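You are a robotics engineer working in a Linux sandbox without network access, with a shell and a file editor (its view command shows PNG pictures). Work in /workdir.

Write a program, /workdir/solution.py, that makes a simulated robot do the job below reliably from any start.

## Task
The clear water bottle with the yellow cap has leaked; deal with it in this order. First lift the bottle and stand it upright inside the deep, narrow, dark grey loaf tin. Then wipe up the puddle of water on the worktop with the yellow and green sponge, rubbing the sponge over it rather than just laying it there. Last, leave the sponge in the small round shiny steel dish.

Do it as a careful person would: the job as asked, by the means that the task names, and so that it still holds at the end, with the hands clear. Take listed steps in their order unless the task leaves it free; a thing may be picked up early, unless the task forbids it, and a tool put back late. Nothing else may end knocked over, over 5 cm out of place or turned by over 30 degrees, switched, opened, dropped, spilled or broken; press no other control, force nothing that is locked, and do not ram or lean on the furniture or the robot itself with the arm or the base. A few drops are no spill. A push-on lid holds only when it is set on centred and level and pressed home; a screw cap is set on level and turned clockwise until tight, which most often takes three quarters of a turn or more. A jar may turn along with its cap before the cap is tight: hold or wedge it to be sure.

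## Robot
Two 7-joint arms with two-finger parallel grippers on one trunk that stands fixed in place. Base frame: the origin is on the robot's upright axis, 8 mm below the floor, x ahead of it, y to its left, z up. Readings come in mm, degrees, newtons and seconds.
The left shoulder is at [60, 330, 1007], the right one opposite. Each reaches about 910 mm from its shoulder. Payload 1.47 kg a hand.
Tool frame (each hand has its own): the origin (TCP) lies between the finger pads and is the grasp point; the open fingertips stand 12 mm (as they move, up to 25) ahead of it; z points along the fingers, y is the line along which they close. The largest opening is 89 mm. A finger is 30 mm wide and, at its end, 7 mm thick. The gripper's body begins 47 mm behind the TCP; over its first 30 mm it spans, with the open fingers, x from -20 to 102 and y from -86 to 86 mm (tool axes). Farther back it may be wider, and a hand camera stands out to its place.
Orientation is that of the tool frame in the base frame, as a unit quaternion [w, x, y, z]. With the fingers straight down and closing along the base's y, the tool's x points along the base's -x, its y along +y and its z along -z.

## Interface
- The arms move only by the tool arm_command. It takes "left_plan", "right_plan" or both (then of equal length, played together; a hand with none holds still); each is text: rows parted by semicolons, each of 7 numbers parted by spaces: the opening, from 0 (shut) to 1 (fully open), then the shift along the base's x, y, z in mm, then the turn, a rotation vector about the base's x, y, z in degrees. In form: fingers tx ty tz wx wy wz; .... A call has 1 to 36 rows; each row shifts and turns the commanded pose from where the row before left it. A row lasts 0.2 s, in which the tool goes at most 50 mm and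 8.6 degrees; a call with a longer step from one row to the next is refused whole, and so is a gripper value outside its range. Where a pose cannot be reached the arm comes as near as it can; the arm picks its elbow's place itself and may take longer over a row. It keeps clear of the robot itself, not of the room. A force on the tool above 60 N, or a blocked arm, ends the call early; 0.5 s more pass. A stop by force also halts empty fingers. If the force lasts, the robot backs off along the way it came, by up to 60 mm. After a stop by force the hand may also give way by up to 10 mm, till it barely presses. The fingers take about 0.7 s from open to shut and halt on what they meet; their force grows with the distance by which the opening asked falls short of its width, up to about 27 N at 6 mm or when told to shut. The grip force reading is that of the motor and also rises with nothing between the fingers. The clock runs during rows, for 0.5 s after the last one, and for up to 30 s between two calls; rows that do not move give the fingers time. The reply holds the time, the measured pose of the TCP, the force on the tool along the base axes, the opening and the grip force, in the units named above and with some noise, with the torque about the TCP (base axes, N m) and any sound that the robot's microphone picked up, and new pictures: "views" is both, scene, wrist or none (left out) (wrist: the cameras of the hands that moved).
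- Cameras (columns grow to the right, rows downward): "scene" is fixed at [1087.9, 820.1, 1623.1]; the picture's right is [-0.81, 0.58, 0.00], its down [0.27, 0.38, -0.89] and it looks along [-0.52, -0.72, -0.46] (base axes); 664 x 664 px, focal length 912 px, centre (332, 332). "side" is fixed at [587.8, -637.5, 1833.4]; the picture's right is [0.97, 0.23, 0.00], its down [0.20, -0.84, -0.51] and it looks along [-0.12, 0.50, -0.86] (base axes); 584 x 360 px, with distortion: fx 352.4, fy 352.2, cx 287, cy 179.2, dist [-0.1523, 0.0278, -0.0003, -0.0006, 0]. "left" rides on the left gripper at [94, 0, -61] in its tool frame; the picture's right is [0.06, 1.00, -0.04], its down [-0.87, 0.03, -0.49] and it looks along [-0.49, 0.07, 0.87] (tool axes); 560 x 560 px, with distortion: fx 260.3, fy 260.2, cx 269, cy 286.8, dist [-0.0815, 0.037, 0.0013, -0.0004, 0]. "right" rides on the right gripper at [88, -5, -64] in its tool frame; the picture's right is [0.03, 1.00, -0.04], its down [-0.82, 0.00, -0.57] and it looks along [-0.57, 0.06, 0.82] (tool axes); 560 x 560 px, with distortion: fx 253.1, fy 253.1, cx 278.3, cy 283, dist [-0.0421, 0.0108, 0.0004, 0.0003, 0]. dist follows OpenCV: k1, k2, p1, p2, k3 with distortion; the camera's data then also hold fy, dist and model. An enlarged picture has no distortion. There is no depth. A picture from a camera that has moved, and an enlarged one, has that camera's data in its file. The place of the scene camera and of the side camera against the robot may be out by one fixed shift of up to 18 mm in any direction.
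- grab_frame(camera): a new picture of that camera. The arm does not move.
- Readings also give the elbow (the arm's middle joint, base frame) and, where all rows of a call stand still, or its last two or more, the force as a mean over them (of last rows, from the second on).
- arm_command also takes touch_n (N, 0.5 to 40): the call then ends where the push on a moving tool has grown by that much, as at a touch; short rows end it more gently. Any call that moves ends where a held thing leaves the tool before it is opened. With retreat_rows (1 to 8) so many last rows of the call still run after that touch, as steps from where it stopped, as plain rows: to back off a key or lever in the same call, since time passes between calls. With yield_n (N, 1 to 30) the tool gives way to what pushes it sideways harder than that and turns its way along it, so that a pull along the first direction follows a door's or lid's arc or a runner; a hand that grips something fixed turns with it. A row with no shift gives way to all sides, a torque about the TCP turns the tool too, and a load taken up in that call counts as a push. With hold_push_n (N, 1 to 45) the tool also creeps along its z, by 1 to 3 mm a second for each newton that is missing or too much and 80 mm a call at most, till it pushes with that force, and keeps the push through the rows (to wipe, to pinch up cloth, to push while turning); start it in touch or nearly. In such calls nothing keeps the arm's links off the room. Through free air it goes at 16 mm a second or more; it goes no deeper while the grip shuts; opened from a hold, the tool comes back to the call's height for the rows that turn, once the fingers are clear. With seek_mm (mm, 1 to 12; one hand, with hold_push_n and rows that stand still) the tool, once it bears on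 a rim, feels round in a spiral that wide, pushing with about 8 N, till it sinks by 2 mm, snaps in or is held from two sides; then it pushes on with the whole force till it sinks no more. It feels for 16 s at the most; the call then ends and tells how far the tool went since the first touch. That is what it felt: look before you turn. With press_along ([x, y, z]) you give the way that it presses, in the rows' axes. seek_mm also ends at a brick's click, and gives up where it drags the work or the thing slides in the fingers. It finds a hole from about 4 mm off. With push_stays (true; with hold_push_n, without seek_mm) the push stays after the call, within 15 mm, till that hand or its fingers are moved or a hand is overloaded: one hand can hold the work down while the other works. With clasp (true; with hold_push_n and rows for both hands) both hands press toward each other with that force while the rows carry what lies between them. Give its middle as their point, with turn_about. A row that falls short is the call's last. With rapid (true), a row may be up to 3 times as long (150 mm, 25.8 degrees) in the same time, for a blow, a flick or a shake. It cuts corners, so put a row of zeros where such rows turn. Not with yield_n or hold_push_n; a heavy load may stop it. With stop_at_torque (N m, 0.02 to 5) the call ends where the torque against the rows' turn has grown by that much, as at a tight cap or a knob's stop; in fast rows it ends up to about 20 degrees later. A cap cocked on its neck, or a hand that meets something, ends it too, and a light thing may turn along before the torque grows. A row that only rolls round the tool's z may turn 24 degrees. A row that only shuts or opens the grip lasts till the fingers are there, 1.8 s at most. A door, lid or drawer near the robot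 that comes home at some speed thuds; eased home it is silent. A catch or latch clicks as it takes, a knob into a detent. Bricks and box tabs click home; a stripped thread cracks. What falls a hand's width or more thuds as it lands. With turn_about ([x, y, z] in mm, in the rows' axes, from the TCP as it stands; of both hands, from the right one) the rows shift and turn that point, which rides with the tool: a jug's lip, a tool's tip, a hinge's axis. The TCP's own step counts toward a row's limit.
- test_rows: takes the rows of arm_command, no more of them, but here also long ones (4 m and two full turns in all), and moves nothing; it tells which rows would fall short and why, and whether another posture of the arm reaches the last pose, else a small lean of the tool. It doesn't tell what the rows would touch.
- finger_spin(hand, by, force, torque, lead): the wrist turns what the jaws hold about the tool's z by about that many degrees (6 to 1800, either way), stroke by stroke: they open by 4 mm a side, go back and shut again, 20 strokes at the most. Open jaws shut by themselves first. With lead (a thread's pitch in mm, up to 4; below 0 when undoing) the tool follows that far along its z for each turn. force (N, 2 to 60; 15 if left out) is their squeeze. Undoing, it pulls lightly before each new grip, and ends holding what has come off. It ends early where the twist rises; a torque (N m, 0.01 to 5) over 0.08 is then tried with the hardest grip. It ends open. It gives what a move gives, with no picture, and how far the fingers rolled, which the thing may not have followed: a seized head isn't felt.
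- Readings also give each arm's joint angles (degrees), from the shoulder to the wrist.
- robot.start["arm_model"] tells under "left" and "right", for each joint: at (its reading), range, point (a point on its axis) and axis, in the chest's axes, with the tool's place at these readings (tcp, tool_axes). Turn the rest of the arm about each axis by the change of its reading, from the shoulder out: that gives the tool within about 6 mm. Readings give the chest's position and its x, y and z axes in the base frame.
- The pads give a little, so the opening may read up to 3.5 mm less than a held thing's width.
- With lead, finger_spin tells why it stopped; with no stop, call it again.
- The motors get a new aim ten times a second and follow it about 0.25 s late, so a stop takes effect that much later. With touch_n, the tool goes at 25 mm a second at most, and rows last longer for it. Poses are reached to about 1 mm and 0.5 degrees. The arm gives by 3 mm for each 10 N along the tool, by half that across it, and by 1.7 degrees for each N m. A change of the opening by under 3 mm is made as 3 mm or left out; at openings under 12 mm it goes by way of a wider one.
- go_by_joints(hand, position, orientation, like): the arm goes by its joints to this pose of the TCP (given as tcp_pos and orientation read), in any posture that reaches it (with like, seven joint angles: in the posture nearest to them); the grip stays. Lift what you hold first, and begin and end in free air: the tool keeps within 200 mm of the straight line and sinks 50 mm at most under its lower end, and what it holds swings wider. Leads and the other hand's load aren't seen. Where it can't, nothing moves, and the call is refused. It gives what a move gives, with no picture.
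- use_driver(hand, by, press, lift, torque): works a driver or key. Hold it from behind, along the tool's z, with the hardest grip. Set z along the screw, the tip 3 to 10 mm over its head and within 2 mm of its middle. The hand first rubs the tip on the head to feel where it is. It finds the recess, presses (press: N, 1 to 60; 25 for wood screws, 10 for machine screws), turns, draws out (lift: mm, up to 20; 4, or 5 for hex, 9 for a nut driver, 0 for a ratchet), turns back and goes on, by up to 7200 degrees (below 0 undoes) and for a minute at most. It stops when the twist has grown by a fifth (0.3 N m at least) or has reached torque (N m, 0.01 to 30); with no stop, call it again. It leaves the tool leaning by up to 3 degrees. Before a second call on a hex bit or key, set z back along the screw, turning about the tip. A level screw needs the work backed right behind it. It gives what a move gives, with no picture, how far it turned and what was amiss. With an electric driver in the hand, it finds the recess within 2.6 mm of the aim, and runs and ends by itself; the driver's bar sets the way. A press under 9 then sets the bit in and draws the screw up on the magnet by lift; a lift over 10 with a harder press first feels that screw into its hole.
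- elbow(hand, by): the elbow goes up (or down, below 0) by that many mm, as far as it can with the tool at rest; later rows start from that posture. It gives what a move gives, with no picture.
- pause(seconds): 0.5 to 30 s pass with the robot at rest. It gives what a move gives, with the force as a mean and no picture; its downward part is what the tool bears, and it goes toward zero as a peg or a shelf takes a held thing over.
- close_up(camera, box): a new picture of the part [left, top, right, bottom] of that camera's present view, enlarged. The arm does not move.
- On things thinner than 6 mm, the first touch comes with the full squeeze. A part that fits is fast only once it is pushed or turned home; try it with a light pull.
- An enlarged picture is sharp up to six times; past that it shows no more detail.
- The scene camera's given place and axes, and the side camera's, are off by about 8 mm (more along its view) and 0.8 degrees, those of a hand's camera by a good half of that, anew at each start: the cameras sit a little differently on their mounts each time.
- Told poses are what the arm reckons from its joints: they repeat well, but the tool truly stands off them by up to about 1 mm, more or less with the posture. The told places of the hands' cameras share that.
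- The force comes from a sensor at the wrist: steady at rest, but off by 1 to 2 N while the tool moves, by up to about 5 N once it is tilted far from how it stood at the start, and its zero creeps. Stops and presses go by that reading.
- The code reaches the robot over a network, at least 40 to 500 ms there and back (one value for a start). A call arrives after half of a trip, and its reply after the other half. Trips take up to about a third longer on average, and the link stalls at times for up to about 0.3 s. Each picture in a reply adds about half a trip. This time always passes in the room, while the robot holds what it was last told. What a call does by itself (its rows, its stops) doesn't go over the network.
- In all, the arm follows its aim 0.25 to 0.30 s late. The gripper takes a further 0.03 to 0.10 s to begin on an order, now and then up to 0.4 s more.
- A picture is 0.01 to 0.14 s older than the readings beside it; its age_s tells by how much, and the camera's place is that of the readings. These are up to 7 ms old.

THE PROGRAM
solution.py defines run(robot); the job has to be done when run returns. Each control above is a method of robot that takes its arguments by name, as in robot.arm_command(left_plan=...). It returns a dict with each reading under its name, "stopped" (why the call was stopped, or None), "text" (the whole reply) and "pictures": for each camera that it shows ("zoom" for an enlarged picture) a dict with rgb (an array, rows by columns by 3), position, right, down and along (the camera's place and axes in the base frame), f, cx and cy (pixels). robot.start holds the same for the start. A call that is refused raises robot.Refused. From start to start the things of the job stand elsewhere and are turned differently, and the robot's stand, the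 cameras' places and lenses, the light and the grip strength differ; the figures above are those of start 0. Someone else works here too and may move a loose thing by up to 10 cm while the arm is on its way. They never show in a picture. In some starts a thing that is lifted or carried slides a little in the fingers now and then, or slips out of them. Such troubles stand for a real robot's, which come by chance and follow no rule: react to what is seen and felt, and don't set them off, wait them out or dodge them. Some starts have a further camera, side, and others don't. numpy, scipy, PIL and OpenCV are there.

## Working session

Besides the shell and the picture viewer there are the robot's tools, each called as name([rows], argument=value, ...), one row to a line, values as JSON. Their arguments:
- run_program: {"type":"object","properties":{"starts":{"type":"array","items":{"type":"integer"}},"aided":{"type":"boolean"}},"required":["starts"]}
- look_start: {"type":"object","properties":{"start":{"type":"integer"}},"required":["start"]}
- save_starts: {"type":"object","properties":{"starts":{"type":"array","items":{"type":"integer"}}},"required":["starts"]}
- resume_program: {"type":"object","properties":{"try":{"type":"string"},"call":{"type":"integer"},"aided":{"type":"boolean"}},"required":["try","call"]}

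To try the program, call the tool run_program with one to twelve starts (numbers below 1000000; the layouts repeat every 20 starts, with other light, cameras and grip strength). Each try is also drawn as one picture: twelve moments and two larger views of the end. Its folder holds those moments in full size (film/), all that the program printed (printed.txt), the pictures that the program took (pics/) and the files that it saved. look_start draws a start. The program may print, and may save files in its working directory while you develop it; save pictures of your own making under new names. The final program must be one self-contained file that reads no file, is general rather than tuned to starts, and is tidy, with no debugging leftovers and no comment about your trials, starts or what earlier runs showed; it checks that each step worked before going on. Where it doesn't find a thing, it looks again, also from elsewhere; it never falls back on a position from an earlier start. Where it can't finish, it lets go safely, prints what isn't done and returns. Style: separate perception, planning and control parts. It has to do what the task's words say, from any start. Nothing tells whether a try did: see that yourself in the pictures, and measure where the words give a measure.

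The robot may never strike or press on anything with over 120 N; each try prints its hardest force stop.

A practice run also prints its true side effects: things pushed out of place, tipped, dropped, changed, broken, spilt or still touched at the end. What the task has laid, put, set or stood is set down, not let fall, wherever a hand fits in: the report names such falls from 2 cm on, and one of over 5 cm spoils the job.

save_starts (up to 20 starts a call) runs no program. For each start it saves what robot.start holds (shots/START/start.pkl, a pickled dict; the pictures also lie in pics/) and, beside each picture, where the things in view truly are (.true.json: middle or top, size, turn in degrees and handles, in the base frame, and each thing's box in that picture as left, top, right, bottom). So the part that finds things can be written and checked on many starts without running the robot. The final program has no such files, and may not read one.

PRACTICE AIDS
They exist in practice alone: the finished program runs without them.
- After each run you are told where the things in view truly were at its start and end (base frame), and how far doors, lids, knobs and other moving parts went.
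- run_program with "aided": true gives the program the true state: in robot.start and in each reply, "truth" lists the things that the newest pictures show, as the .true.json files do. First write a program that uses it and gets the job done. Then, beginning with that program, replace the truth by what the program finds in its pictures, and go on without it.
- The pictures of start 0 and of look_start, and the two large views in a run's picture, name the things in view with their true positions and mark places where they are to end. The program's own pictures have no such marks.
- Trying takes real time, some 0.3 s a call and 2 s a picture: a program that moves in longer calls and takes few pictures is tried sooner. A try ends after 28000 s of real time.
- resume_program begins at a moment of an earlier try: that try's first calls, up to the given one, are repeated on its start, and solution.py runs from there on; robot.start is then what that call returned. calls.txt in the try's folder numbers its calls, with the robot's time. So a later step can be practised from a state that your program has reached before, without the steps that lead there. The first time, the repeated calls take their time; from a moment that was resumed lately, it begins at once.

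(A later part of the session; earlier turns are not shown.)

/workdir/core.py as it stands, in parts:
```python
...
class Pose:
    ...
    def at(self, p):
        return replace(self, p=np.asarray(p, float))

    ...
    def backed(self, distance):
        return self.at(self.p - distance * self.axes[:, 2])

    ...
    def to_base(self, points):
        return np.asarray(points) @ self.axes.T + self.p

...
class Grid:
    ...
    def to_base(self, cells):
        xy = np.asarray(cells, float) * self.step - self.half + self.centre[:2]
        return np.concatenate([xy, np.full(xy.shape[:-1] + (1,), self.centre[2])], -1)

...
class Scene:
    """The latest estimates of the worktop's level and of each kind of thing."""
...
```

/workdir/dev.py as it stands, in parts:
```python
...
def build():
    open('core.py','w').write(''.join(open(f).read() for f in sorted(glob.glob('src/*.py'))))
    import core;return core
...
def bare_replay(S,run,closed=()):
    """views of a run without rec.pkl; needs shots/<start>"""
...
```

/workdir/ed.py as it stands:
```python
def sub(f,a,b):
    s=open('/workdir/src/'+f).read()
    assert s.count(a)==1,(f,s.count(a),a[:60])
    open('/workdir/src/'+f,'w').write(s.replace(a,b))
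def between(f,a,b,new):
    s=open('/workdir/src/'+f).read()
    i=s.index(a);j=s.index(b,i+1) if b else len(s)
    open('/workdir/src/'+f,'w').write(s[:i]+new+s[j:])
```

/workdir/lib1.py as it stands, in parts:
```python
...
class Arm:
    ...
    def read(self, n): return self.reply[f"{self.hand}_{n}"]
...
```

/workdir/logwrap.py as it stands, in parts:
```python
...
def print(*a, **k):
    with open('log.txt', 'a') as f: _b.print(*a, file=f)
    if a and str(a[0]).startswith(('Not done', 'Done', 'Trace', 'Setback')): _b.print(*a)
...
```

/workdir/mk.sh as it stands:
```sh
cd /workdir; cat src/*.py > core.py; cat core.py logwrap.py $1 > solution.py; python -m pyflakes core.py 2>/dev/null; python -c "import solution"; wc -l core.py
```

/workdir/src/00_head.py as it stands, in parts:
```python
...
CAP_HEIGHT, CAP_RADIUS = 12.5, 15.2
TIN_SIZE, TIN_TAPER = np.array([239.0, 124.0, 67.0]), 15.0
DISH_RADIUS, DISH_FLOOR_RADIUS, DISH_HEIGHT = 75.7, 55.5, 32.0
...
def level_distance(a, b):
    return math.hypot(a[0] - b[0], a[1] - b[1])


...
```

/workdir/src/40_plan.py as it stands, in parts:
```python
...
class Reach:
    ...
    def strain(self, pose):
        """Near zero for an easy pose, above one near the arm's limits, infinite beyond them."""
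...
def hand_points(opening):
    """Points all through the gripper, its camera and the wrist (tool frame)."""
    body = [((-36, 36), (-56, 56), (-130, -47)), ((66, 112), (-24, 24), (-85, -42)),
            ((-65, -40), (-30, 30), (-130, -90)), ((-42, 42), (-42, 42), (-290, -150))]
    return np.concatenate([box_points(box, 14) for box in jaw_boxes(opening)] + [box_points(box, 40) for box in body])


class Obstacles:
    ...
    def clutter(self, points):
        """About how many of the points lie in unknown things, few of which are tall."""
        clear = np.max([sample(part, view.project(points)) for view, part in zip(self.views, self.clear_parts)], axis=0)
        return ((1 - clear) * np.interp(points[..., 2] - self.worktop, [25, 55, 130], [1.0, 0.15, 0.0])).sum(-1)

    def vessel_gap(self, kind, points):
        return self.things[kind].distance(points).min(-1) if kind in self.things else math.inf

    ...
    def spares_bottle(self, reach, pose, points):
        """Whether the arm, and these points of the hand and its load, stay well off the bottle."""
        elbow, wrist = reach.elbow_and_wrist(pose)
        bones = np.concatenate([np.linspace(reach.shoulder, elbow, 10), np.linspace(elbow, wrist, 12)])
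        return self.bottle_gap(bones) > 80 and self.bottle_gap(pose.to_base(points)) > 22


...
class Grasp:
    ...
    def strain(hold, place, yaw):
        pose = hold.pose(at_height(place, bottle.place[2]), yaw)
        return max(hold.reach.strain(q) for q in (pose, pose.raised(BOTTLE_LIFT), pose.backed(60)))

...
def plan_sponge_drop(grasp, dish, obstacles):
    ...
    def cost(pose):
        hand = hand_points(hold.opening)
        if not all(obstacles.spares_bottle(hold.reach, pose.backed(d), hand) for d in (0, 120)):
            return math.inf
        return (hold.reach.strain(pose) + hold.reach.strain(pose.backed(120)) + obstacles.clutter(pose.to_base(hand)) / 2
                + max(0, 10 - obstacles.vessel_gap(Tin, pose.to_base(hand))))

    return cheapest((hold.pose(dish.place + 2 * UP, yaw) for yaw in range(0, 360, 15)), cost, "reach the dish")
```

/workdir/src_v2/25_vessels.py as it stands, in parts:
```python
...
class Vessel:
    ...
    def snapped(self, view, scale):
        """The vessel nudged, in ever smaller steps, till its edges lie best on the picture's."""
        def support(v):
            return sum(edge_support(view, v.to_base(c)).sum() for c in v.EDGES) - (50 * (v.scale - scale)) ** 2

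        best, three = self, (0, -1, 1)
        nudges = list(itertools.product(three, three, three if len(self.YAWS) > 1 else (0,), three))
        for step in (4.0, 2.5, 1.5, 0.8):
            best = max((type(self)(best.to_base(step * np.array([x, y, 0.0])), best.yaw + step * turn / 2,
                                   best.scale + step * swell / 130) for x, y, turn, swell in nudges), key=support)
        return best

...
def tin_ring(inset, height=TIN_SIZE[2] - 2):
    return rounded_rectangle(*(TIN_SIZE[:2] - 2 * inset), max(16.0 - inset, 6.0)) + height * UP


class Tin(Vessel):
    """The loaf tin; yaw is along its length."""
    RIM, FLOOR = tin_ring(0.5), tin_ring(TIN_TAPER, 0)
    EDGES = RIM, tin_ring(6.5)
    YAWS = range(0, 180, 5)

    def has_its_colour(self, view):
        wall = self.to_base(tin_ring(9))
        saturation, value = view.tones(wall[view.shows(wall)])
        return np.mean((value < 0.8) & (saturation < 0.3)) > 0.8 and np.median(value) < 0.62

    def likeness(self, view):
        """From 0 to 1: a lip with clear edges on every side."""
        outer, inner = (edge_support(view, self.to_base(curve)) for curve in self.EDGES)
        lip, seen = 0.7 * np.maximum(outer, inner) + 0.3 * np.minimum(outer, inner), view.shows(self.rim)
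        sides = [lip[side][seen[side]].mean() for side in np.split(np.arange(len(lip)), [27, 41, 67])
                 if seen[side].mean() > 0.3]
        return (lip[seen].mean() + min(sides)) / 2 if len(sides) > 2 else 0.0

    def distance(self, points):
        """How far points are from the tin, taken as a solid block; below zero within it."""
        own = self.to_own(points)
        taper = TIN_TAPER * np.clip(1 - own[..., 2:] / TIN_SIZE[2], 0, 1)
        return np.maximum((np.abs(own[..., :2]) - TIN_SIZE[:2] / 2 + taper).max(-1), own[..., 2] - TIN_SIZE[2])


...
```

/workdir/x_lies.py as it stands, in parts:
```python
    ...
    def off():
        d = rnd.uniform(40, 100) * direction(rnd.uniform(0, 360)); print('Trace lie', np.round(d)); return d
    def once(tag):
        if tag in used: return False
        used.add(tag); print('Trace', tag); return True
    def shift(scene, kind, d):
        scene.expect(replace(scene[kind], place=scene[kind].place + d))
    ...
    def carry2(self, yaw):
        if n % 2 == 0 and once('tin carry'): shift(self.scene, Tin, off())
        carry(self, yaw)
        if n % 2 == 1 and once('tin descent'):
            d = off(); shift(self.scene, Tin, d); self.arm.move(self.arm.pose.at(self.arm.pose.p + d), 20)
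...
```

```bash
cd /workdir && export OMP_NUM_THREADS=1 OPENBLAS_NUM_THREADS=1 && cat > t_snap.py <<'E'
from dev import *
S=build();V=bare_replay(S,'runs/013_start119',closed=range(39,200));rnd=np.random.default_rng(0)
for n in (28,54,5):
    E=[]
    for i in range(40):
        t=S.Tin(np.array([482,-181,914.])+[*rnd.normal(0,3,2),0],169+rnd.normal(0,1.5),1+rnd.normal(0,.02));r=t.snapped(V[n],t.scale)
        E.append(S.level_distance(r.place,(482.8,-181.2)))
    print(n,np.sort(E)[-10:])
E
python t_snap.py; python - <<'E'
from ed import *
sub('25_vessels.py','for step in (4.0, 2.5, 1.5, 0.8):','for step in (4.0, 2.5, 1.5, TIN_LIP, 1.5, 0.8):')
sub('25_vessels.py','''        """The vessel nudged, in ever smaller steps, till its edges lie best on the picture's."""''','''        """The vessel nudged till its edges lie best on the picture's; one step can hop across a lip."""''')
sub('25_vessels.py','tin_ring(6.5)','tin_ring(0.5 + TIN_LIP)')
sub('00_head.py','TIN_SIZE, TIN_TAPER = np.array([239.0, 124.0, 67.0]), 15.0','TIN_SIZE, TIN_TAPER, TIN_LIP = np.array([239.0, 124.0, 67.0]), 15.0, 6.0')
E
python t_snap.py; sh mk.sh
```

```text
28 [0.6 0.6 0.7 0.7 0.7 0.8 1.5 5.  6.1 6.4]
54 [1.  1.  1.  1.  1.1 1.1 1.2 1.2 3.  7.8]
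5 [0.4 0.4 0.5 0.5 0.5 0.5 0.5 0.5 0.5 0.5]
28 [0.5 0.6 0.6 0.6 0.6 0.6 0.7 0.7 0.7 5. ]
54 [1.  1.  1.  1.  1.1 1.1 1.2 1.2 3.8 7.8]
5 [0.4 0.4 0.4 0.5 0.5 0.5 0.5 0.5 0.5 0.5]
1550 core.py
```

run_program(starts=[200,201,202,203,204,205,206,208,209,210], aided=true)

```text
start 200: the program ran to its end; ended at 294 s after 89 calls; force stops 0; side effects: none; picture: runs/015_start200/film.png
truly, at the start (base frame, mm): water bottle middle [544.0, -491.0, 1021.0], turned 51.0 degrees; loaf tin middle [559.0, -154.0, 956.0], turned -1.0 degrees; sponge middle [743.0, 88.0, 939.0]; steel parts dish middle [569.0, 178.0, 938.0], turned 178.0 degrees
truly, at the end (base frame, mm): water bottle middle [561.0, -154.0, 1020.0], turned 82.0 degrees; loaf tin middle [559.0, -154.0, 956.0], turned -1.0 degrees; sponge middle [566.0, 175.0, 943.0]; steel parts dish middle [569.0, 178.0, 938.0], turned 178.0 degrees; baking tray middle [533.0, -473.0, 932.0], turned -95.0 degrees; lid middle [561.0, -154.0, 1112.0], turned 82.0 degrees
truly, parts that move: multimeter dial turns from 0 (shut) to 120 (open) degrees: 0 at the start, 0 to 0 on the way, 0 at the end
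Done.

start 201: the program ran to its end; ended at 291 s after 88 calls; force stops 0; side effects: none; picture: runs/015_start201/film.png
truly, at the start (base frame, mm): water bottle middle [607.0, -290.0, 1005.0], turned 172.0 degrees; loaf tin middle [544.0, -110.0, 942.0], turned 12.0 degrees; sponge middle [793.0, 120.0, 926.0]; steel parts dish middle [539.0, 288.0, 925.0], turned 126.0 degrees; baking tray middle [555.0, -423.0, 919.0], turned -91.0 degrees; lid middle [607.0, -290.0, 1094.0], turned 172.0 degrees
truly, at the end (base frame, mm): water bottle middle [544.0, -110.0, 1005.0], turned -158.0 degrees; loaf tin middle [544.0, -110.0, 942.0], turned 12.0 degrees; sponge middle [536.0, 289.0, 930.0]; steel parts dish middle [539.0, 288.0, 925.0], turned 126.0 degrees; baking tray middle [555.0, -423.0, 919.0], turned -91.0 degrees
truly, parts that move: multimeter dial turns from 0 (shut) to 120 (open) degrees: 0 at the start, 0 to 0 on the way, 0 at the end; spares drawer slides from 0 (shut) to 400 (open) mm: 0 at the start, 0 to 0 on the way, 0 at the end
Done.

start 202: the program ran to its end; ended at 285 s after 89 calls; force stops 0; side effects: none; picture: runs/015_start202/film.png
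truly, at the start (base frame, mm): water bottle middle [455.0, -511.0, 1018.0], turned -132.0 degrees; loaf tin middle [547.0, -137.0, 950.0], turned -13.0 degrees; sponge middle [716.0, 114.0, 931.0]; steel parts dish middle [544.0, 294.0, 931.0], turned 86.0 degrees; lid middle [455.0, -511.0, 1114.0], turned -132.0 degrees
truly, at the end (base frame, mm): water bottle middle [547.0, -134.0, 1018.0], turned -87.0 degrees; loaf tin middle [547.0, -137.0, 950.0], turned -13.0 degrees; sponge middle [543.0, 291.0, 935.0]; steel parts dish middle [544.0, 294.0, 931.0], turned 86.0 degrees; baking tray middle [545.0, -458.0, 925.0], turned -90.0 degrees; lid middle [547.0, -134.0, 1114.0], turned -87.0 degrees
truly, parts that move: multimeter dial turns from 0 (shut) to 120 (open) degrees: 0 at the start, 0 to 0 on the way, 0 at the end
Done.

start 203: the program ran to its end; ended at 262 s after 89 calls; force stops 0; side effects: none; picture: runs/015_start203/film.png
truly, at the start (base frame, mm): water bottle middle [468.0, -534.0, 1010.0], turned -90.0 degrees; loaf tin middle [565.0, -179.0, 944.0], turned -1.0 degrees; sponge middle [782.0, 65.0, 927.0]; steel parts dish middle [554.0, 175.0, 926.0], turned 41.0 degrees; lid middle [468.0, -534.0, 1103.0], turned -90.0 degrees
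truly, at the end (base frame, mm): water bottle middle [565.0, -178.0, 1010.0], turned -43.0 degrees; loaf tin middle [565.0, -179.0, 944.0], turned -1.0 degrees; sponge middle [552.0, 174.0, 931.0]; steel parts dish middle [554.0, 175.0, 926.0], turned 41.0 degrees; baking tray middle [551.0, -495.0, 920.0], turned -92.0 degrees; lid middle [565.0, -178.0, 1103.0], turned -43.0 degrees
truly, parts that move: tool drawer slides from 0 (shut) to 400 (open) mm: 0 at the start, 0 to 0 on the way, 0 at the end; multimeter dial turns from 0 (shut) to 120 (open) degrees: 0 at the start, 0 to 0 on the way, 0 at the end; spare pack release button turns from 0 (shut) to 14 (open) degrees: -0 at the start, -0 to -0 on the way, -0 at the end; spares drawer slides from 0 (shut) to 400 (open) mm: 0 at the start, 0 to 0 on the way, 0 at the end
Done.

start 204: the program ran to its end; ended at 307 s after 102 calls; force stops 0; side effects: none; picture: runs/015_start204/film.png
truly, at the start (base frame, mm): water bottle middle [698.0, 146.0, 1019.0], turned 158.0 degrees; loaf tin middle [479.0, 294.0, 954.0], turned -121.0 degrees; sponge middle [523.0, 689.0, 937.0]; steel parts dish middle [124.0, 634.0, 937.0], turned -116.0 degrees; cross screwdriver middle [516.0, 564.0, 936.0], turned 14.0 degrees; lid middle [698.0, 146.0, 1110.0], turned 158.0 degrees; enamel broiler pan middle [313.0, 818.0, 932.0], turned -40.0 degrees; black test probe middle [705.0, 554.0, 929.0], turned -108.0 degrees; spare battery pack middle [654.0, 782.0, 986.0], turned -48.0 degrees; spare pack release button middle [616.0, 823.0, 979.0], turned to -0.0 degrees (shut 0.0, open 14.0)
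truly, at the end (base frame, mm): water bottle middle [482.0, 298.0, 1019.0], turned 173.0 degrees; loaf tin middle [479.0, 294.0, 954.0], turned -121.0 degrees; sponge middle [123.0, 632.0, 941.0]; steel parts dish middle [124.0, 634.0, 937.0], turned -116.0 degrees; lid middle [482.0, 298.0, 1110.0], turned 173.0 degrees; cross screwdriver middle [516.0, 564.0, 936.0], turned 14.0 degrees
truly, parts that move: spare pack release button turns from 0 (shut) to 14 (open) degrees: -0 at the start, -0 to -0 on the way, -0 at the end; multimeter dial turns from 0 (shut) to 120 (open) degrees: 0 at the start, 0 to 0 on the way, 0 at the end; spares drawer slides from 0 (shut) to 400 (open) mm: 0 at the start, 0 to 0 on the way, 0 at the end
Done.

start 205: the program ran to its end; ended at 272 s after 88 calls; force stops 0; side effects: none; picture: runs/015_start205/film.png
truly, at the start (base frame, mm): water bottle middle [559.0, -403.0, 1016.0], turned 127.0 degrees; loaf tin middle [457.0, -117.0, 952.0], turned -162.0 degrees; sponge middle [690.0, 152.0, 935.0]; steel parts dish middle [482.0, 392.0, 935.0], turned 63.0 degrees; lid middle [559.0, -403.0, 1106.0], turned 127.0 degrees
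truly, at the end (base frame, mm): water bottle middle [460.0, -113.0, 1015.0], turned 170.0 degrees; loaf tin middle [457.0, -117.0, 952.0], turned -162.0 degrees; sponge middle [479.0, 393.0, 939.0]; steel parts dish middle [483.0, 392.0, 935.0], turned 63.0 degrees; baking tray middle [502.0, -424.0, 928.0], turned -89.0 degrees; lid middle [460.0, -113.0, 1105.0], turned 170.0 degrees
truly, parts that move: multimeter dial turns from 0 (shut) to 120 (open) degrees: 0 at the start, 0 to 0 on the way, 0 at the end
Done.

start 206: the program ran to its end; ended at 322 s after 106 calls; force stops 0; side effects: none; picture: runs/015_start206/film.png
truly, at the start (base frame, mm): water bottle middle [527.0, -446.0, 1009.0], turned -172.0 degrees; loaf tin middle [506.0, -169.0, 943.0], turned 158.0 degrees; sponge middle [653.0, 84.0, 924.0]; steel parts dish middle [493.0, 174.0, 924.0], turned 80.0 degrees; lid middle [527.0, -446.0, 1104.0], turned -172.0 degrees
truly, at the end (base frame, mm): water bottle middle [506.0, -166.0, 1010.0], turned -141.0 degrees; loaf tin middle [506.0, -169.0, 943.0], turned 158.0 degrees; sponge middle [492.0, 175.0, 928.0]; steel parts dish middle [493.0, 174.0, 924.0], turned 80.0 degrees; lid middle [506.0, -166.0, 1104.0], turned -141.0 degrees; baking tray middle [509.0, -469.0, 916.0], turned -94.0 degrees
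truly, parts that move: multimeter dial turns from 0 (shut) to 120 (open) degrees: 0 at the start, 0 to 0 on the way, 0 at the end
Setback: the cap has slid down to the fingertips
Done.

start 208: the program ran to its end; ended at 279 s after 100 calls; force stops 0; side effects: none; picture: runs/015_start208/film.png
truly, at the start (base frame, mm): water bottle middle [59.0, -648.0, 1007.0], turned 0.0 degrees; loaf tin middle [331.0, -436.0, 940.0], turned -20.0 degrees; sponge middle [706.0, -430.0, 921.0]; steel parts dish middle [514.0, -123.0, 921.0], turned 35.0 degrees; lid middle [59.0, -648.0, 1103.0], turned 0.0 degrees; baking tray middle [130.0, -687.0, 914.0], turned -128.0 degrees; browned thermal fuse middle [228.0, -833.0, 911.0], turned -129.0 degrees; new thermal fuse middle [307.0, -749.0, 911.0], turned -107.0 degrees; right terminal screw middle [274.0, -919.0, 928.0], turned -136.0 degrees; middle terminal screw middle [299.0, -895.0, 928.0], turned -136.0 degrees; left terminal screw middle [324.0, -870.0, 928.0], turned -136.0 degrees; range terminal block middle [299.0, -895.0, 917.0], turned -136.0 degrees
truly, at the end (base frame, mm): water bottle middle [331.0, -435.0, 1007.0], turned 75.0 degrees; loaf tin middle [331.0, -436.0, 940.0], turned -20.0 degrees; sponge middle [511.0, -123.0, 925.0]; steel parts dish middle [514.0, -123.0, 921.0], turned 35.0 degrees; lid middle [331.0, -435.0, 1103.0], turned 75.0 degrees; oven temperature sensor middle [420.0, -579.0, 911.0], turned -140.0 degrees; cross screwdriver middle [564.0, -427.0, 921.0], turned -74.0 degrees; black lead plug middle [540.0, -695.0, 951.0], turned -128.0 degrees; new thermal fuse middle [307.0, -749.0, 911.0], turned -107.0 degrees
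truly, parts that move: multimeter dial turns from 0 (shut) to 120 (open) degrees: 0 at the start, 0 to 0 on the way, 0 at the end; spare pack release button turns from 0 (shut) to 14 (open) degrees: -0 at the start, -0 to -0 on the way, -0 at the end; spares drawer slides from 0 (shut) to 400 (open) mm: 0 at the start, 0 to 0 on the way, 0 at the end
Done.

start 209: the program ran to its end; ended at 263 s after 88 calls; force stops 0; side effects: none; picture: runs/015_start209/film.png
truly, at the start (base frame, mm): water bottle middle [461.0, -322.0, 1017.0], turned -46.0 degrees; loaf tin middle [533.0, -96.0, 949.0], turned 19.0 degrees; sponge middle [736.0, 138.0, 931.0]; steel parts dish middle [524.0, 234.0, 930.0], turned 4.0 degrees; lid middle [461.0, -322.0, 1113.0], turned -46.0 degrees
truly, at the end (base frame, mm): water bottle middle [536.0, -95.0, 1017.0], turned -16.0 degrees; loaf tin middle [533.0, -96.0, 949.0], turned 19.0 degrees; sponge middle [523.0, 234.0, 935.0]; steel parts dish middle [524.0, 234.0, 930.0], turned 4.0 degrees; baking tray middle [548.0, -413.0, 924.0], turned -87.0 degrees
truly, parts that move: multimeter dial turns from 0 (shut) to 120 (open) degrees: 0 at the start, 0 to 0 on the way, 0 at the end; spares drawer slides from 0 (shut) to 400 (open) mm: 0 at the start, 0 to 0 on the way, 0 at the end
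Done.

start 210: the program ran to its end; ended at 308 s after 110 calls; force stops 0; side effects: none; picture: runs/015_start210/film.png
truly, at the start (base frame, mm): water bottle middle [455.0, -399.0, 1013.0], turned -142.0 degrees; loaf tin middle [526.0, -179.0, 947.0], turned -8.0 degrees; sponge middle [820.0, 45.0, 930.0]; steel parts dish middle [446.0, 151.0, 930.0], turned -163.0 degrees; lid middle [455.0, -399.0, 1104.0], turned -142.0 degrees
truly, at the end (base frame, mm): water bottle middle [527.0, -180.0, 1012.0], turned -112.0 degrees; loaf tin middle [526.0, -179.0, 947.0], turned -8.0 degrees; sponge middle [449.0, 150.0, 934.0]; steel parts dish middle [446.0, 151.0, 930.0], turned -163.0 degrees; baking tray middle [499.0, -482.0, 923.0], turned -92.0 degrees; lid middle [527.0, -180.0, 1104.0], turned -112.0 degrees
truly, parts that move: multimeter dial turns from 0 (shut) to 120 (open) degrees: 0 at the start, 0 to 0 on the way, 0 at the end; spare pack release button turns from 0 (shut) to 14 (open) degrees: -0 at the start, -0 to -0 on the way, -0 at the end
Setback: it slipped out of the fingers
Done.
```

```bash
cd /workdir && f(){ grep -v "grab_frame" runs/$1/log.txt | sed -e 's/ J [-0-9 ]*/ /' | cut -c1-150; }; f 015_start210 | grep -B3 -A4 Setback; echo; f 015_start206 | grep -B4 -A8 Setback; for r in runs/015_* runs/012_*; do echo -n "$r: "; grep -E "False|wet_share|bottle_rise" $r/log.txt | awk '{printf "%s %s %.5s; ", $1,$2,$3}'; echo; done; export OMP_NUM_THREADS=1; cat t_film.py
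```

```text
# 17 42.4 r [454.8, -399.7, 1099.8] ypr -15 15 -0 F [0.3, 0.3, 0.1] o 88.8 0.1 touch_n 
# 19 44.7 r [455.0, -399.4, 1100.1] ypr -15 15 -0 F [0.3, 0.4, 0.2] o 29.1 28.3 
# 20 46.5 r [454.9, -399.0, 1177.4] ypr -15 15 0 F [0.4, 0.0, 0.1] o 0.0 22.8 stopped in row 7 (right hand): the held thing left the tool; the command
Setback: it slipped out of the fingers
# 21 48.2 r [454.6, -399.0, 1177.7] ypr -15 15 0 F [0.1, 0.1, 0.2] o 88.8 0.1 
# 22 50.2 r [454.5, -399.3, 1227.4] ypr -15 15 0 F [0.4, 0.3, -0.1] o 88.8 0.0 
# 23 53.2 r [423.8, -212.2, 1182.7] ypr 18 20 0 F [0.2, 0.1, 0.0] o 88.8 0.1 
    relocate Tin True [ 527.5 -179.5  914. ] 172.1 0.99 merit 0.195

# 19 52.7 r [527.2, -446.6, 1100.8] ypr -15 15 -0 F [1.3, 0.8, -0.1] o 30.4 28.0 
# 20 55.4 r [527.4, -445.9, 1198.3] ypr -15 15 0 F [1.3, 0.9, -5.3] o 30.8 27.4 
#    -> water bottle [527.0, -446.0, 1079.0] -172.0 0
    Job bottle_rise 70.6946565926703
Setback: the cap has slid down to the fingertips
# 22 61.2 r [527.3, -445.6, 1128.6] ypr -15 15 0 F [1.2, 0.5, -3.3] o 30.8 27.7 touch_n stopped in row 22 (right hand): the force on the tool changed 
#    -> water bottle [527.0, -446.0, 1009.0] -171.0 0
# 23 62.9 r [526.9, -445.8, 1128.9] ypr -15 15 0 F [1.0, 0.2, -0.2] o 88.5 0.0 
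# 24 65.2 r [527.4, -445.8, 1178.3] ypr -15 15 0 F [1.2, 0.1, -0.2] o 88.5 0.1 
# 25 68.9 r [402.7, -205.0, 1183.7] ypr 20 20 0 F [1.2, 0.5, -0.7] o 88.5 0.1 
    relocate Tin True [ 507.1 -167.1  914. ] 158.0 1.02 merit 0.19
# 27 73.3 r [440.6, -424.7, 1214.0] ypr -14 20 -0 F [1.2, 0.9, -0.6] o 88.5 0.0 
    relocate Bottle True [ 527.4 -445.7 1114.7] 0.0 [0. 0.] 1.01 merit 0.052
runs/015_start200: Job bottle_rise 97.87; Job bottle_rise -0.22; Puddle wet_share 0.0; 
runs/015_start201: Job bottle_rise 97.81; Job bottle_rise -0.08; Puddle wet_share 0.0; 
runs/015_start202: triangulate Bottle False; Job bottle_rise 91.69; Job bottle_rise -2.30; Puddle wet_share 0.0; 
runs/015_start203: Job bottle_rise 97.29; Job bottle_rise 0.493; Puddle wet_share 0.0; 
runs/015_start204: Job bottle_rise 94.00; Job bottle_rise -5.39; Puddle wet_share 0.0; 
runs/015_start205: Job bottle_rise 97.71; Job bottle_rise 0.314; Puddle wet_share 0.0; 
runs/015_start206: Job bottle_rise 70.69; Job bottle_rise 97.23; Job bottle_rise 1.330; Puddle wet_share 0.0; 
runs/015_start208: Job bottle_rise 97.81; Job bottle_rise -0.18; Puddle wet_share 0.0; 
runs/015_start209: Job bottle_rise 97.92; Job bottle_rise -0.07; Puddle wet_share 0.0; 
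runs/015_start210: Job bottle_rise 97.49; Job bottle_rise -0.50; Puddle wet_share 0.0; 
runs/012_start60: Job bottle_rise 97.96; Job bottle_rise 0.366; relocate Sponge False; 
runs/012_start61: Job bottle_rise 97.69; Job bottle_rise 0.291; Puddle wet_share 0.0; 
runs/012_start62: Job bottle_rise 97.59; Job bottle_rise -0.30; Puddle wet_share 0.0; 
runs/012_start63: Job bottle_rise 79.23; Job bottle_rise 98.02; Job bottle_rise -3.07; Puddle wet_share 0.0; 
runs/012_start65: Job bottle_rise 97.03; Job bottle_rise -0.16; Puddle wet_share 0.0; 
runs/012_start66: Job bottle_rise 98.47; Job bottle_rise 0.874; Puddle wet_share 0.0; 
runs/012_start69: Job bottle_rise 98.11; Job bottle_rise -0.48; Puddle wet_share 0.0; 
runs/012_start72: Job bottle_rise 97.01; Job bottle_rise -0.28; Puddle wet_share 0.0; 
runs/012_start74: Job bottle_rise 96.60; Job bottle_rise 2.305; 
runs/012_start77: Job bottle_rise 95.33; Job bottle_rise -3.46; Puddle wet_share 0.0; 
from dev import *
S=build();ims=[];lab=[]
for run in sorted(sum([glob.glob('runs/'+a+'*') for a in sys.argv[1:]],[])):
    L=open(run+'/log.txt').read().split('\n')
    a=[int(L[i-1].split()[1]) for i,l in enumerate(L) if 'wet_share' in l]
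    if not a: continue
    v=replay(S,run,a[-1])[a[-1]][1];g=S.Grid(pud(run),90.,1.0)
    flat,shown=v.flattened(v.log_colour,g)
    b=cv2.GaussianBlur(flat[...,1:].mean(2)-flat[...,0],(0,0),2);d=cv2.GaussianBlur(flat.mean(2),(0,0),1)
    d=d-cv2.medianBlur(np.clip(d*200+200,0,255).astype(np.uint8),41)/200.+1
    im=np.hstack([np.clip(128+b*2500,0,255),np.clip(128+d*2000,0,255)]).astype(np.uint8)
    ims.append(cv2.cvtColor(im,cv2.COLOR_GRAY2BGR));lab.append(run.split('start')[-1])
mont(ims,4,'v/a.png',lab)
```

```bash
cd /workdir && export OMP_NUM_THREADS=1 OPENBLAS_NUM_THREADS=1 && awk 'length>120{print FILENAME": "FNR": "length}' src/*.py; python -m pyflakes core.py; python - <<'E'
import ast,re,collections
s=open('core.py').read();t=ast.parse(s);names=set()
for n in ast.walk(t):
    if isinstance(n,(ast.FunctionDef,ast.ClassDef)): names.add(n.name)
    if isinstance(n,ast.Name) and isinstance(n.ctx,ast.Store): names.add(n.id)
    if isinstance(n,ast.Attribute) and isinstance(n.ctx,ast.Store): names.add(n.attr)
    if isinstance(n,ast.arg): names.add(n.arg)
    if isinstance(n,ast.alias): names.add(n.asname or n.name)
c=collections.Counter(re.findall(r'\w+',s));print([n for n in names if c[n]<2])
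E
rm -f v/a.png; python t_film.py 015 012_start7 012_start61 012_start63
```

```text
src/40_plan.py: 303: 121
['__getitem__', '__contains__']
python3.13: No module named pyflakes
```

View /workdir/v/a.png

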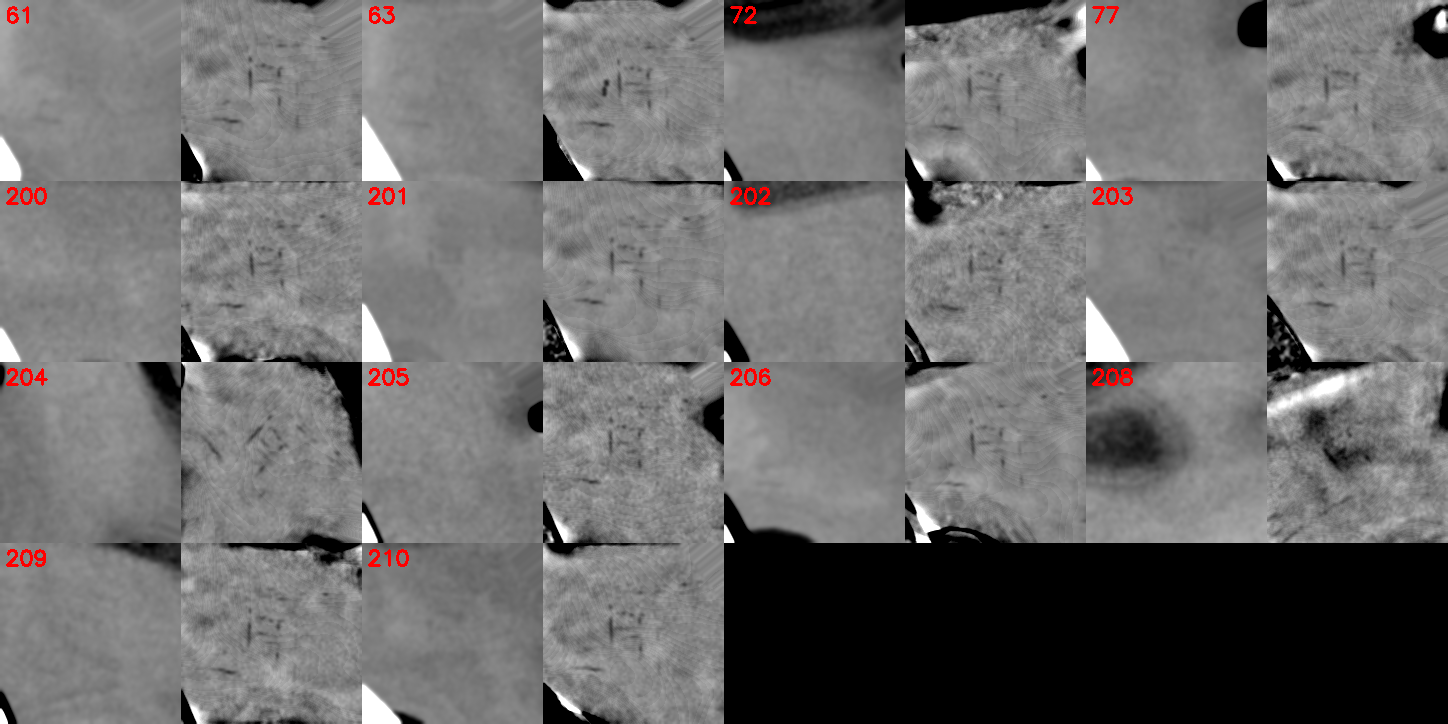

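```bash
cd /workdir && cat x_lies.py
```

```text
def _prelude(robot):
    import os, random
    n = int(os.getcwd().split('start')[-1]); rnd = random.Random(n); used = set()
    def off():
        d = rnd.uniform(40, 100) * direction(rnd.uniform(0, 360)); print('Trace lie', np.round(d)); return d
    def once(tag):
        if tag in used: return False
        used.add(tag); print('Trace', tag); return True
    def shift(scene, kind, d):
        scene.expect(replace(scene[kind], place=scene[kind].place + d))
    carry, confirm, stands, hover = Job.carry_over_tin, Job.confirm, Scene.stands, Job.hover_over_puddle
    def carry2(self, yaw):
        if n % 2 == 0 and once('tin carry'): shift(self.scene, Tin, off())
        carry(self, yaw)
        if n % 2 == 1 and once('tin descent'):
            d = off(); shift(self.scene, Tin, d); self.arm.move(self.arm.pose.at(self.arm.pose.p + d), 20)
    def confirm2(self, kind, view):
        confirm(self, kind, view)
        if n % 3 == (0 if kind is Bottle else 1) and once('approach ' + kind.__name__): shift(self.scene, kind, off())
        return self.scene[kind]
    inspect = Job.inspect
    def inspect2(self, kind, *a):
        inspect(self, kind, *a)
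        if kind is Dish and self.arm.load is not None and once('dish'):
            shift(self.scene, Dish, off())
            if n % 2: Scene.stands = lambda s, k, v: setattr(Scene, 'stands', stands) or True
        return self.scene[kind]
    def hover2(self):
        if n % 3 == 2 and once('sponge slip'):
            f = rnd.uniform(0.1, 0.9); p = self.arm.pose
            self.arm.move(p.backed_to(self.scene.worktop + 135), 28)
            self.arm.move(self.arm.pose.at(at_height(p.p * (1 - f) + f * self.scene[Puddle].place, self.arm.pose.p[2])), 28)
            self.arm.asked_opening = 80; self.arm._send(np.zeros((3, 6)))
        return hover(self)
    Job.carry_over_tin, Job.confirm, Job.inspect, Job.hover_over_puddle = carry2, confirm2, inspect2, hover2
    globals()['WIPE_ROUNDS'] = 1
```

```bash
cd /workdir && export OMP_NUM_THREADS=1 OPENBLAS_NUM_THREADS=1 && python - <<'E'
s=open('x_lies.py').read()
a=s.index("    def carry2");b=s.index("    def confirm2")
s=s[:a]+'''    def carry2(self):
        pose = carry(self)
        if once('tin %d' % (n % 2)):
            d = off(); shift(self.scene, Tin, d); pose = pose.at(pose.p + d)
            if n % 2: Scene.stands = lambda s, k, v: setattr(Scene, 'stands', stands) or True
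        return pose
'''+s[b:]
s=s.replace('Job.carry_over_tin','Job.take_bottle')
open('x_lies.py','w').write(s)
from ed import *
sub('40_plan.py','''        hand = hand_points(hold.opening)
        if not all(obstacles.spares_bottle(hold.reach, pose.backed(d), hand) for d in (0, 120)):
            return math.inf
        return (hold.reach.strain(pose) + hold.reach.strain(pose.backed(120)) + obstacles.clutter(pose.to_base(hand)) / 2
                + max(0, 10 - obstacles.vessel_gap(Tin, pose.to_base(hand))))
''','''        hand, ends = hand_points(hold.opening), (pose, pose.backed(120))
        if not all(obstacles.spares_bottle(hold.reach, end, hand) for end in ends):
            return math.inf
        return (sum(map(hold.reach.strain, ends)) + obstacles.clutter(pose.to_base(hand)) / 2
                + max(0, 10 - obstacles.vessel_gap(Tin, pose.to_base(hand))))
''')
E
sh mk.sh x_lies.py
```

```text
1550 core.py
```

run_program(starts=[211,212,213,214,215,216,217,218,219,227], aided=true)

```text
start 211: the program ran to its end; ended at 425 s after 209 calls; force stops 0; side effects: none; picture: runs/016_start211/film.png
truly, at the start (base frame, mm): water bottle middle [538.0, -449.0, 1006.0], turned 149.0 degrees; loaf tin middle [498.0, -100.0, 943.0], turned -6.0 degrees; sponge middle [778.0, 121.0, 927.0]; steel parts dish middle [565.0, 374.0, 926.0], turned -81.0 degrees; lid middle [538.0, -449.0, 1095.0], turned 149.0 degrees
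truly, at the end (base frame, mm): water bottle middle [499.0, -102.0, 1006.0], turned -165.0 degrees; loaf tin middle [498.0, -100.0, 943.0], turned -6.0 degrees; sponge middle [569.0, 371.0, 931.0]; steel parts dish middle [565.0, 374.0, 926.0], turned -81.0 degrees; baking tray middle [482.0, -431.0, 919.0], turned -95.0 degrees
truly, parts that move: multimeter dial turns from 0 (shut) to 120 (open) degrees: 0 at the start, 0 to 0 on the way, 0 at the end; spare pack release button turns from 0 (shut) to 14 (open) degrees: -0 at the start, -0 to -0 on the way, -0 at the end
Trace tin 1
Trace lie [ -4. -74.   0.]
Setback: the tin is not where it was
Trace approach Sponge
Trace lie [ 31. -28.   0.]
Setback: the sponge is not where it was
Setback: the dish is not where it was
Setback: the fingers closed on nothing
Trace dish
Trace lie [-45. -64.   0.]
Setback: the sponge did not come down on the dish's floor
Done.

start 212: the program ran to its end; ended at 296 s after 134 calls; force stops 0; side effects: none; picture: runs/016_start212/film.png
truly, at the start (base frame, mm): water bottle middle [481.0, -523.0, 1016.0], turned 155.0 degrees; loaf tin middle [524.0, -98.0, 952.0], turned -8.0 degrees; sponge middle [762.0, 76.0, 935.0]; steel parts dish middle [515.0, 268.0, 935.0], turned 16.0 degrees; lid middle [481.0, -523.0, 1107.0], turned 155.0 degrees
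truly, at the end (base frame, mm): water bottle middle [525.0, -96.0, 1016.0], turned -145.0 degrees; loaf tin middle [524.0, -98.0, 952.0], turned -8.0 degrees; sponge middle [515.0, 271.0, 939.0]; steel parts dish middle [515.0, 268.0, 935.0], turned 16.0 degrees; baking tray middle [553.0, -451.0, 929.0], turned -91.0 degrees
truly, parts that move: tool drawer slides from 0 (shut) to 400 (open) mm: 0 at the start, 0 to 0 on the way, 0 at the end; multimeter dial turns from 0 (shut) to 120 (open) degrees: 0 at the start, 0 to 0 on the way, 0 at the end; spare pack release button turns from 0 (shut) to 14 (open) degrees: -0 at the start, -0 to -0 on the way, -0 at the end; spares drawer slides from 0 (shut) to 400 (open) mm: 0 at the start, 0 to 0 on the way, 0 at the end
Trace tin 0
Trace lie [63. -7.  0.]
Setback: the tin is not where it was
Trace sponge slip
Setback: it slipped out of the fingers
Trace dish
Trace lie [-41. -16.   0.]
Setback: the dish is not where it was
Done.

start 213: the program ran to its end; ended at 277 s after 121 calls; force stops 0; side effects: none; picture: runs/016_start213/film.png
truly, at the start (base frame, mm): water bottle middle [572.0, -371.0, 1016.0], turned -160.0 degrees; loaf tin middle [526.0, -173.0, 953.0], turned -12.0 degrees; sponge middle [730.0, 80.0, 937.0]; steel parts dish middle [585.0, 226.0, 936.0], turned 82.0 degrees; lid middle [572.0, -371.0, 1105.0], turned -160.0 degrees; baking tray middle [495.0, -459.0, 929.0], turned -96.0 degrees
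truly, at the end (base frame, mm): water bottle middle [528.0, -170.0, 1016.0], turned -145.0 degrees; loaf tin middle [526.0, -173.0, 953.0], turned -12.0 degrees; sponge middle [583.0, 227.0, 941.0]; steel parts dish middle [585.0, 226.0, 936.0], turned 82.0 degrees; baking tray middle [495.0, -459.0, 929.0], turned -96.0 degrees; lid middle [528.0, -170.0, 1105.0], turned -145.0 degrees
truly, parts that move: multimeter dial turns from 0 (shut) to 120 (open) degrees: 0 at the start, 0 to 0 on the way, 0 at the end; spare pack release button turns from 0 (shut) to 14 (open) degrees: -0 at the start, -0 to -0 on the way, -0 at the end
Trace approach Bottle
Trace lie [ 9. 48.  0.]
Setback: the fingers met something on their way to the cap
Trace tin 1
Trace lie [-36.  21.   0.]
Setback: the tin is not where it was
Trace dish
Trace lie [-26.  66.   0.]
Setback: the sponge did not come down on the dish's floor
Done.

start 214: the program ran to its end; ended at 284 s after 124 calls; force stops 0; side effects: none; picture: runs/016_start214/film.png
truly, at the start (base frame, mm): water bottle middle [543.0, -348.0, 1004.0], turned -49.0 degrees; loaf tin middle [507.0, -61.0, 939.0], turned -2.0 degrees; sponge middle [591.0, 181.0, 923.0]; steel parts dish middle [412.0, 373.0, 923.0], turned -68.0 degrees; lid middle [543.0, -348.0, 1093.0], turned -49.0 degrees; oven temperature sensor middle [667.0, -142.0, 913.0], turned -84.0 degrees; baking tray middle [537.0, -380.0, 916.0], turned -84.0 degrees
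truly, at the end (base frame, mm): water bottle middle [505.0, -61.0, 1003.0], turned -18.0 degrees; loaf tin middle [507.0, -61.0, 939.0], turned -2.0 degrees; sponge middle [412.0, 374.0, 927.0]; steel parts dish middle [414.0, 373.0, 923.0], turned -68.0 degrees; baking tray middle [537.0, -380.0, 916.0], turned -84.0 degrees
truly, parts that move: multimeter dial turns from 0 (shut) to 120 (open) degrees: 0 at the start, 0 to 0 on the way, 0 at the end; spares drawer slides from 0 (shut) to 400 (open) mm: 0 at the start, 0 to 0 on the way, 0 at the end; spare pack release button turns from 0 (shut) to 14 (open) degrees: -0 at the start, -0 to -0 on the way, -0 at the end
Trace tin 0
Trace lie [-44.  56.   0.]
Setback: the tin is not where it was
Trace approach Sponge
Trace lie [-56. -14.   0.]
Setback: the hand met something on its way to the sponge
Trace dish
Trace lie [12. 65.  0.]
Setback: the dish is not where it was
Done.

start 215: the program ran to its end; ended at 357 s after 172 calls; force stops 0; side effects: none; picture: runs/016_start215/film.png
truly, at the start (base frame, mm): water bottle middle [605.0, -454.0, 1018.0], turned -167.0 degrees; loaf tin middle [548.0, -81.0, 952.0], turned -12.0 degrees; sponge middle [686.0, 188.0, 934.0]; steel parts dish middle [449.0, 315.0, 933.0], turned 73.0 degrees; lid middle [605.0, -454.0, 1112.0], turned -167.0 degrees
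truly, at the end (base frame, mm): water bottle middle [549.0, -78.0, 1018.0], turned -125.0 degrees; loaf tin middle [548.0, -81.0, 952.0], turned -12.0 degrees; sponge middle [449.0, 317.0, 938.0]; steel parts dish middle [449.0, 315.0, 933.0], turned 73.0 degrees; baking tray middle [587.0, -382.0, 926.0], turned -85.0 degrees
truly, parts that move: multimeter dial turns from 0 (shut) to 120 (open) degrees: 0 at the start, 0 to 0 on the way, 0 at the end
Trace tin 1
Trace lie [ 37. -21.   0.]
Setback: the tin is not where it was
Setback: it slipped out of the fingers
Setback: the cap has slid down to the fingertips
Trace sponge slip
Setback: it slipped out of the fingers
Trace dish
Trace lie [49. 29.  0.]
Setback: the sponge did not come down on the dish's floor
Done.

start 216: the program ran to its end; ended at 263 s after 121 calls; force stops 0; side effects: none; picture: runs/016_start216/film.png
truly, at the start (base frame, mm): water bottle middle [569.0, -353.0, 1004.0], turned 93.0 degrees; loaf tin middle [487.0, -12.0, 939.0], turned 6.0 degrees; sponge middle [688.0, 225.0, 922.0]; steel parts dish middle [497.0, 474.0, 922.0], turned -68.0 degrees; lid middle [569.0, -353.0, 1095.0], turned 93.0 degrees; oven temperature sensor middle [676.0, -129.0, 912.0], turned -87.0 degrees; baking tray middle [532.0, -359.0, 915.0], turned -87.0 degrees; cross screwdriver middle [693.0, 89.0, 921.0], turned -17.0 degrees
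truly, at the end (base frame, mm): water bottle middle [486.0, -11.0, 1004.0], turned 124.0 degrees; loaf tin middle [487.0, -12.0, 939.0], turned 6.0 degrees; sponge middle [496.0, 475.0, 926.0]; steel parts dish middle [497.0, 474.0, 922.0], turned -68.0 degrees; baking tray middle [532.0, -359.0, 915.0], turned -87.0 degrees
truly, parts that move: multimeter dial turns from 0 (shut) to 120 (open) degrees: 0 at the start, 0 to 0 on the way, 0 at the end
Trace approach Bottle
Trace lie [-57. -71.   0.]
Setback: the bottle is not where it was
Trace tin 0
Trace lie [-82.  12.   0.]
Setback: the tin is not where it was
Trace dish
Trace lie [-55. -29.   0.]
Setback: the dish is not where it was
Done.

start 217: the program ran to its end; ended at 322 s after 125 calls; force stops 0; side effects: none; picture: runs/016_start217/film.png
truly, at the start (base frame, mm): water bottle middle [539.0, -451.0, 1018.0], turned 130.0 degrees; loaf tin middle [566.0, -127.0, 952.0], turned 1.0 degrees; sponge middle [735.0, 155.0, 935.0]; steel parts dish middle [534.0, 222.0, 934.0], turned -100.0 degrees; lid middle [539.0, -451.0, 1111.0], turned 130.0 degrees
truly, at the end (base frame, mm): water bottle middle [566.0, -130.0, 1018.0], turned 165.0 degrees; loaf tin middle [566.0, -127.0, 952.0], turned 1.0 degrees; sponge middle [534.0, 223.0, 939.0]; steel parts dish middle [534.0, 222.0, 934.0], turned -100.0 degrees; baking tray middle [558.0, -421.0, 928.0], turned -89.0 degrees
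truly, parts that move: multimeter dial turns from 0 (shut) to 120 (open) degrees: 0 at the start, 0 to 0 on the way, 0 at the end
Trace tin 1
Trace lie [ 9. 97.  0.]
Setback: the tin is not where it was
Trace approach Sponge
Trace lie [ 0. 55.  0.]
Setback: the hand met something on its way to the sponge
Trace dish
Trace lie [-7. 60.  0.]
Setback: the sponge did not come down on the dish's floor
Done.

start 218: the program ran to its end; ended at 284 s after 125 calls; force stops 0; side effects: none; picture: runs/016_start218/film.png
truly, at the start (base frame, mm): water bottle middle [560.0, -341.0, 1007.0], turned 121.0 degrees; loaf tin middle [483.0, -100.0, 941.0], turned 161.0 degrees; sponge middle [691.0, 158.0, 924.0]; steel parts dish middle [518.0, 351.0, 924.0], turned -15.0 degrees; lid middle [560.0, -341.0, 1099.0], turned 121.0 degrees; baking tray middle [510.0, -431.0, 917.0], turned -91.0 degrees
truly, at the end (base frame, mm): water bottle middle [483.0, -101.0, 1006.0], turned 151.0 degrees; loaf tin middle [483.0, -100.0, 941.0], turned 161.0 degrees; sponge middle [516.0, 352.0, 928.0]; steel parts dish middle [518.0, 351.0, 924.0], turned -15.0 degrees; baking tray middle [510.0, -431.0, 917.0], turned -91.0 degrees; lid middle [483.0, -101.0, 1098.0], turned 151.0 degrees
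truly, parts that move: multimeter dial turns from 0 (shut) to 120 (open) degrees: 0 at the start, 0 to 0 on the way, 0 at the end
Trace tin 0
Trace lie [45. 37.  0.]
Setback: the tin is not where it was
Trace sponge slip
Setback: it slipped out of the fingers
Trace dish
Trace lie [17. 59.  0.]
Setback: the dish is not where it was
Done.

start 219: the program ran to its end; ended at 279 s after 133 calls; force stops 0; side effects: none; picture: runs/016_start219/film.png
truly, at the start (base frame, mm): water bottle middle [380.0, -476.0, 1015.0], turned -11.0 degrees; loaf tin middle [481.0, -181.0, 949.0], turned 169.0 degrees; sponge middle [695.0, 34.0, 931.0]; steel parts dish middle [507.0, 223.0, 931.0], turned -62.0 degrees; lid middle [380.0, -476.0, 1108.0], turned -11.0 degrees
truly, at the end (base frame, mm): water bottle middle [481.0, -180.0, 1015.0], turned 39.0 degrees; loaf tin middle [481.0, -181.0, 949.0], turned 169.0 degrees; sponge middle [507.0, 227.0, 935.0]; steel parts dish middle [507.0, 223.0, 931.0], turned -61.0 degrees; lid middle [481.0, -180.0, 1107.0], turned 39.0 degrees; baking tray middle [467.0, -509.0, 925.0], turned -97.0 degrees
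Trace approach Bottle
Trace lie [-44.  69.   0.]
Setback: the bottle is not where it was
Trace tin 1
Trace lie [-10. -41.   0.]
Setback: the tin is not where it was
Trace dish
Trace lie [-10.  45.   0.]
Setback: the sponge did not come down on the dish's floor
Done.

start 227: the program ran to its end; ended at 308 s after 135 calls; force stops 0; side effects: none; picture: runs/016_start227/film.png
truly, at the start (base frame, mm): water bottle middle [435.0, -446.0, 1015.0], turned 117.0 degrees; loaf tin middle [514.0, -90.0, 951.0], turned 8.0 degrees; sponge middle [750.0, 140.0, 935.0]; steel parts dish middle [478.0, 337.0, 934.0], turned -29.0 degrees; lid middle [435.0, -446.0, 1105.0], turned 117.0 degrees; baking tray middle [517.0, -391.0, 927.0], turned -89.0 degrees; oven temperature sensor middle [678.0, -156.0, 924.0], turned -88.0 degrees
truly, at the end (base frame, mm): water bottle middle [515.0, -88.0, 1015.0], turned 162.0 degrees; loaf tin middle [514.0, -90.0, 951.0], turned 8.0 degrees; sponge middle [480.0, 337.0, 939.0]; steel parts dish middle [478.0, 335.0, 934.0], turned -30.0 degrees; baking tray middle [517.0, -391.0, 927.0], turned -89.0 degrees
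truly, parts that move: multimeter dial turns from 0 (shut) to 120 (open) degrees: 0 at the start, 0 to 0 on the way, 0 at the end
Trace tin 1
Trace lie [ 26. -59.   0.]
Setback: the tin is not where it was
Trace sponge slip
Setback: it slipped out of the fingers
Trace dish
Trace lie [ 18. -41.   0.]
Setback: the sponge did not come down on the dish's floor
Done.
```

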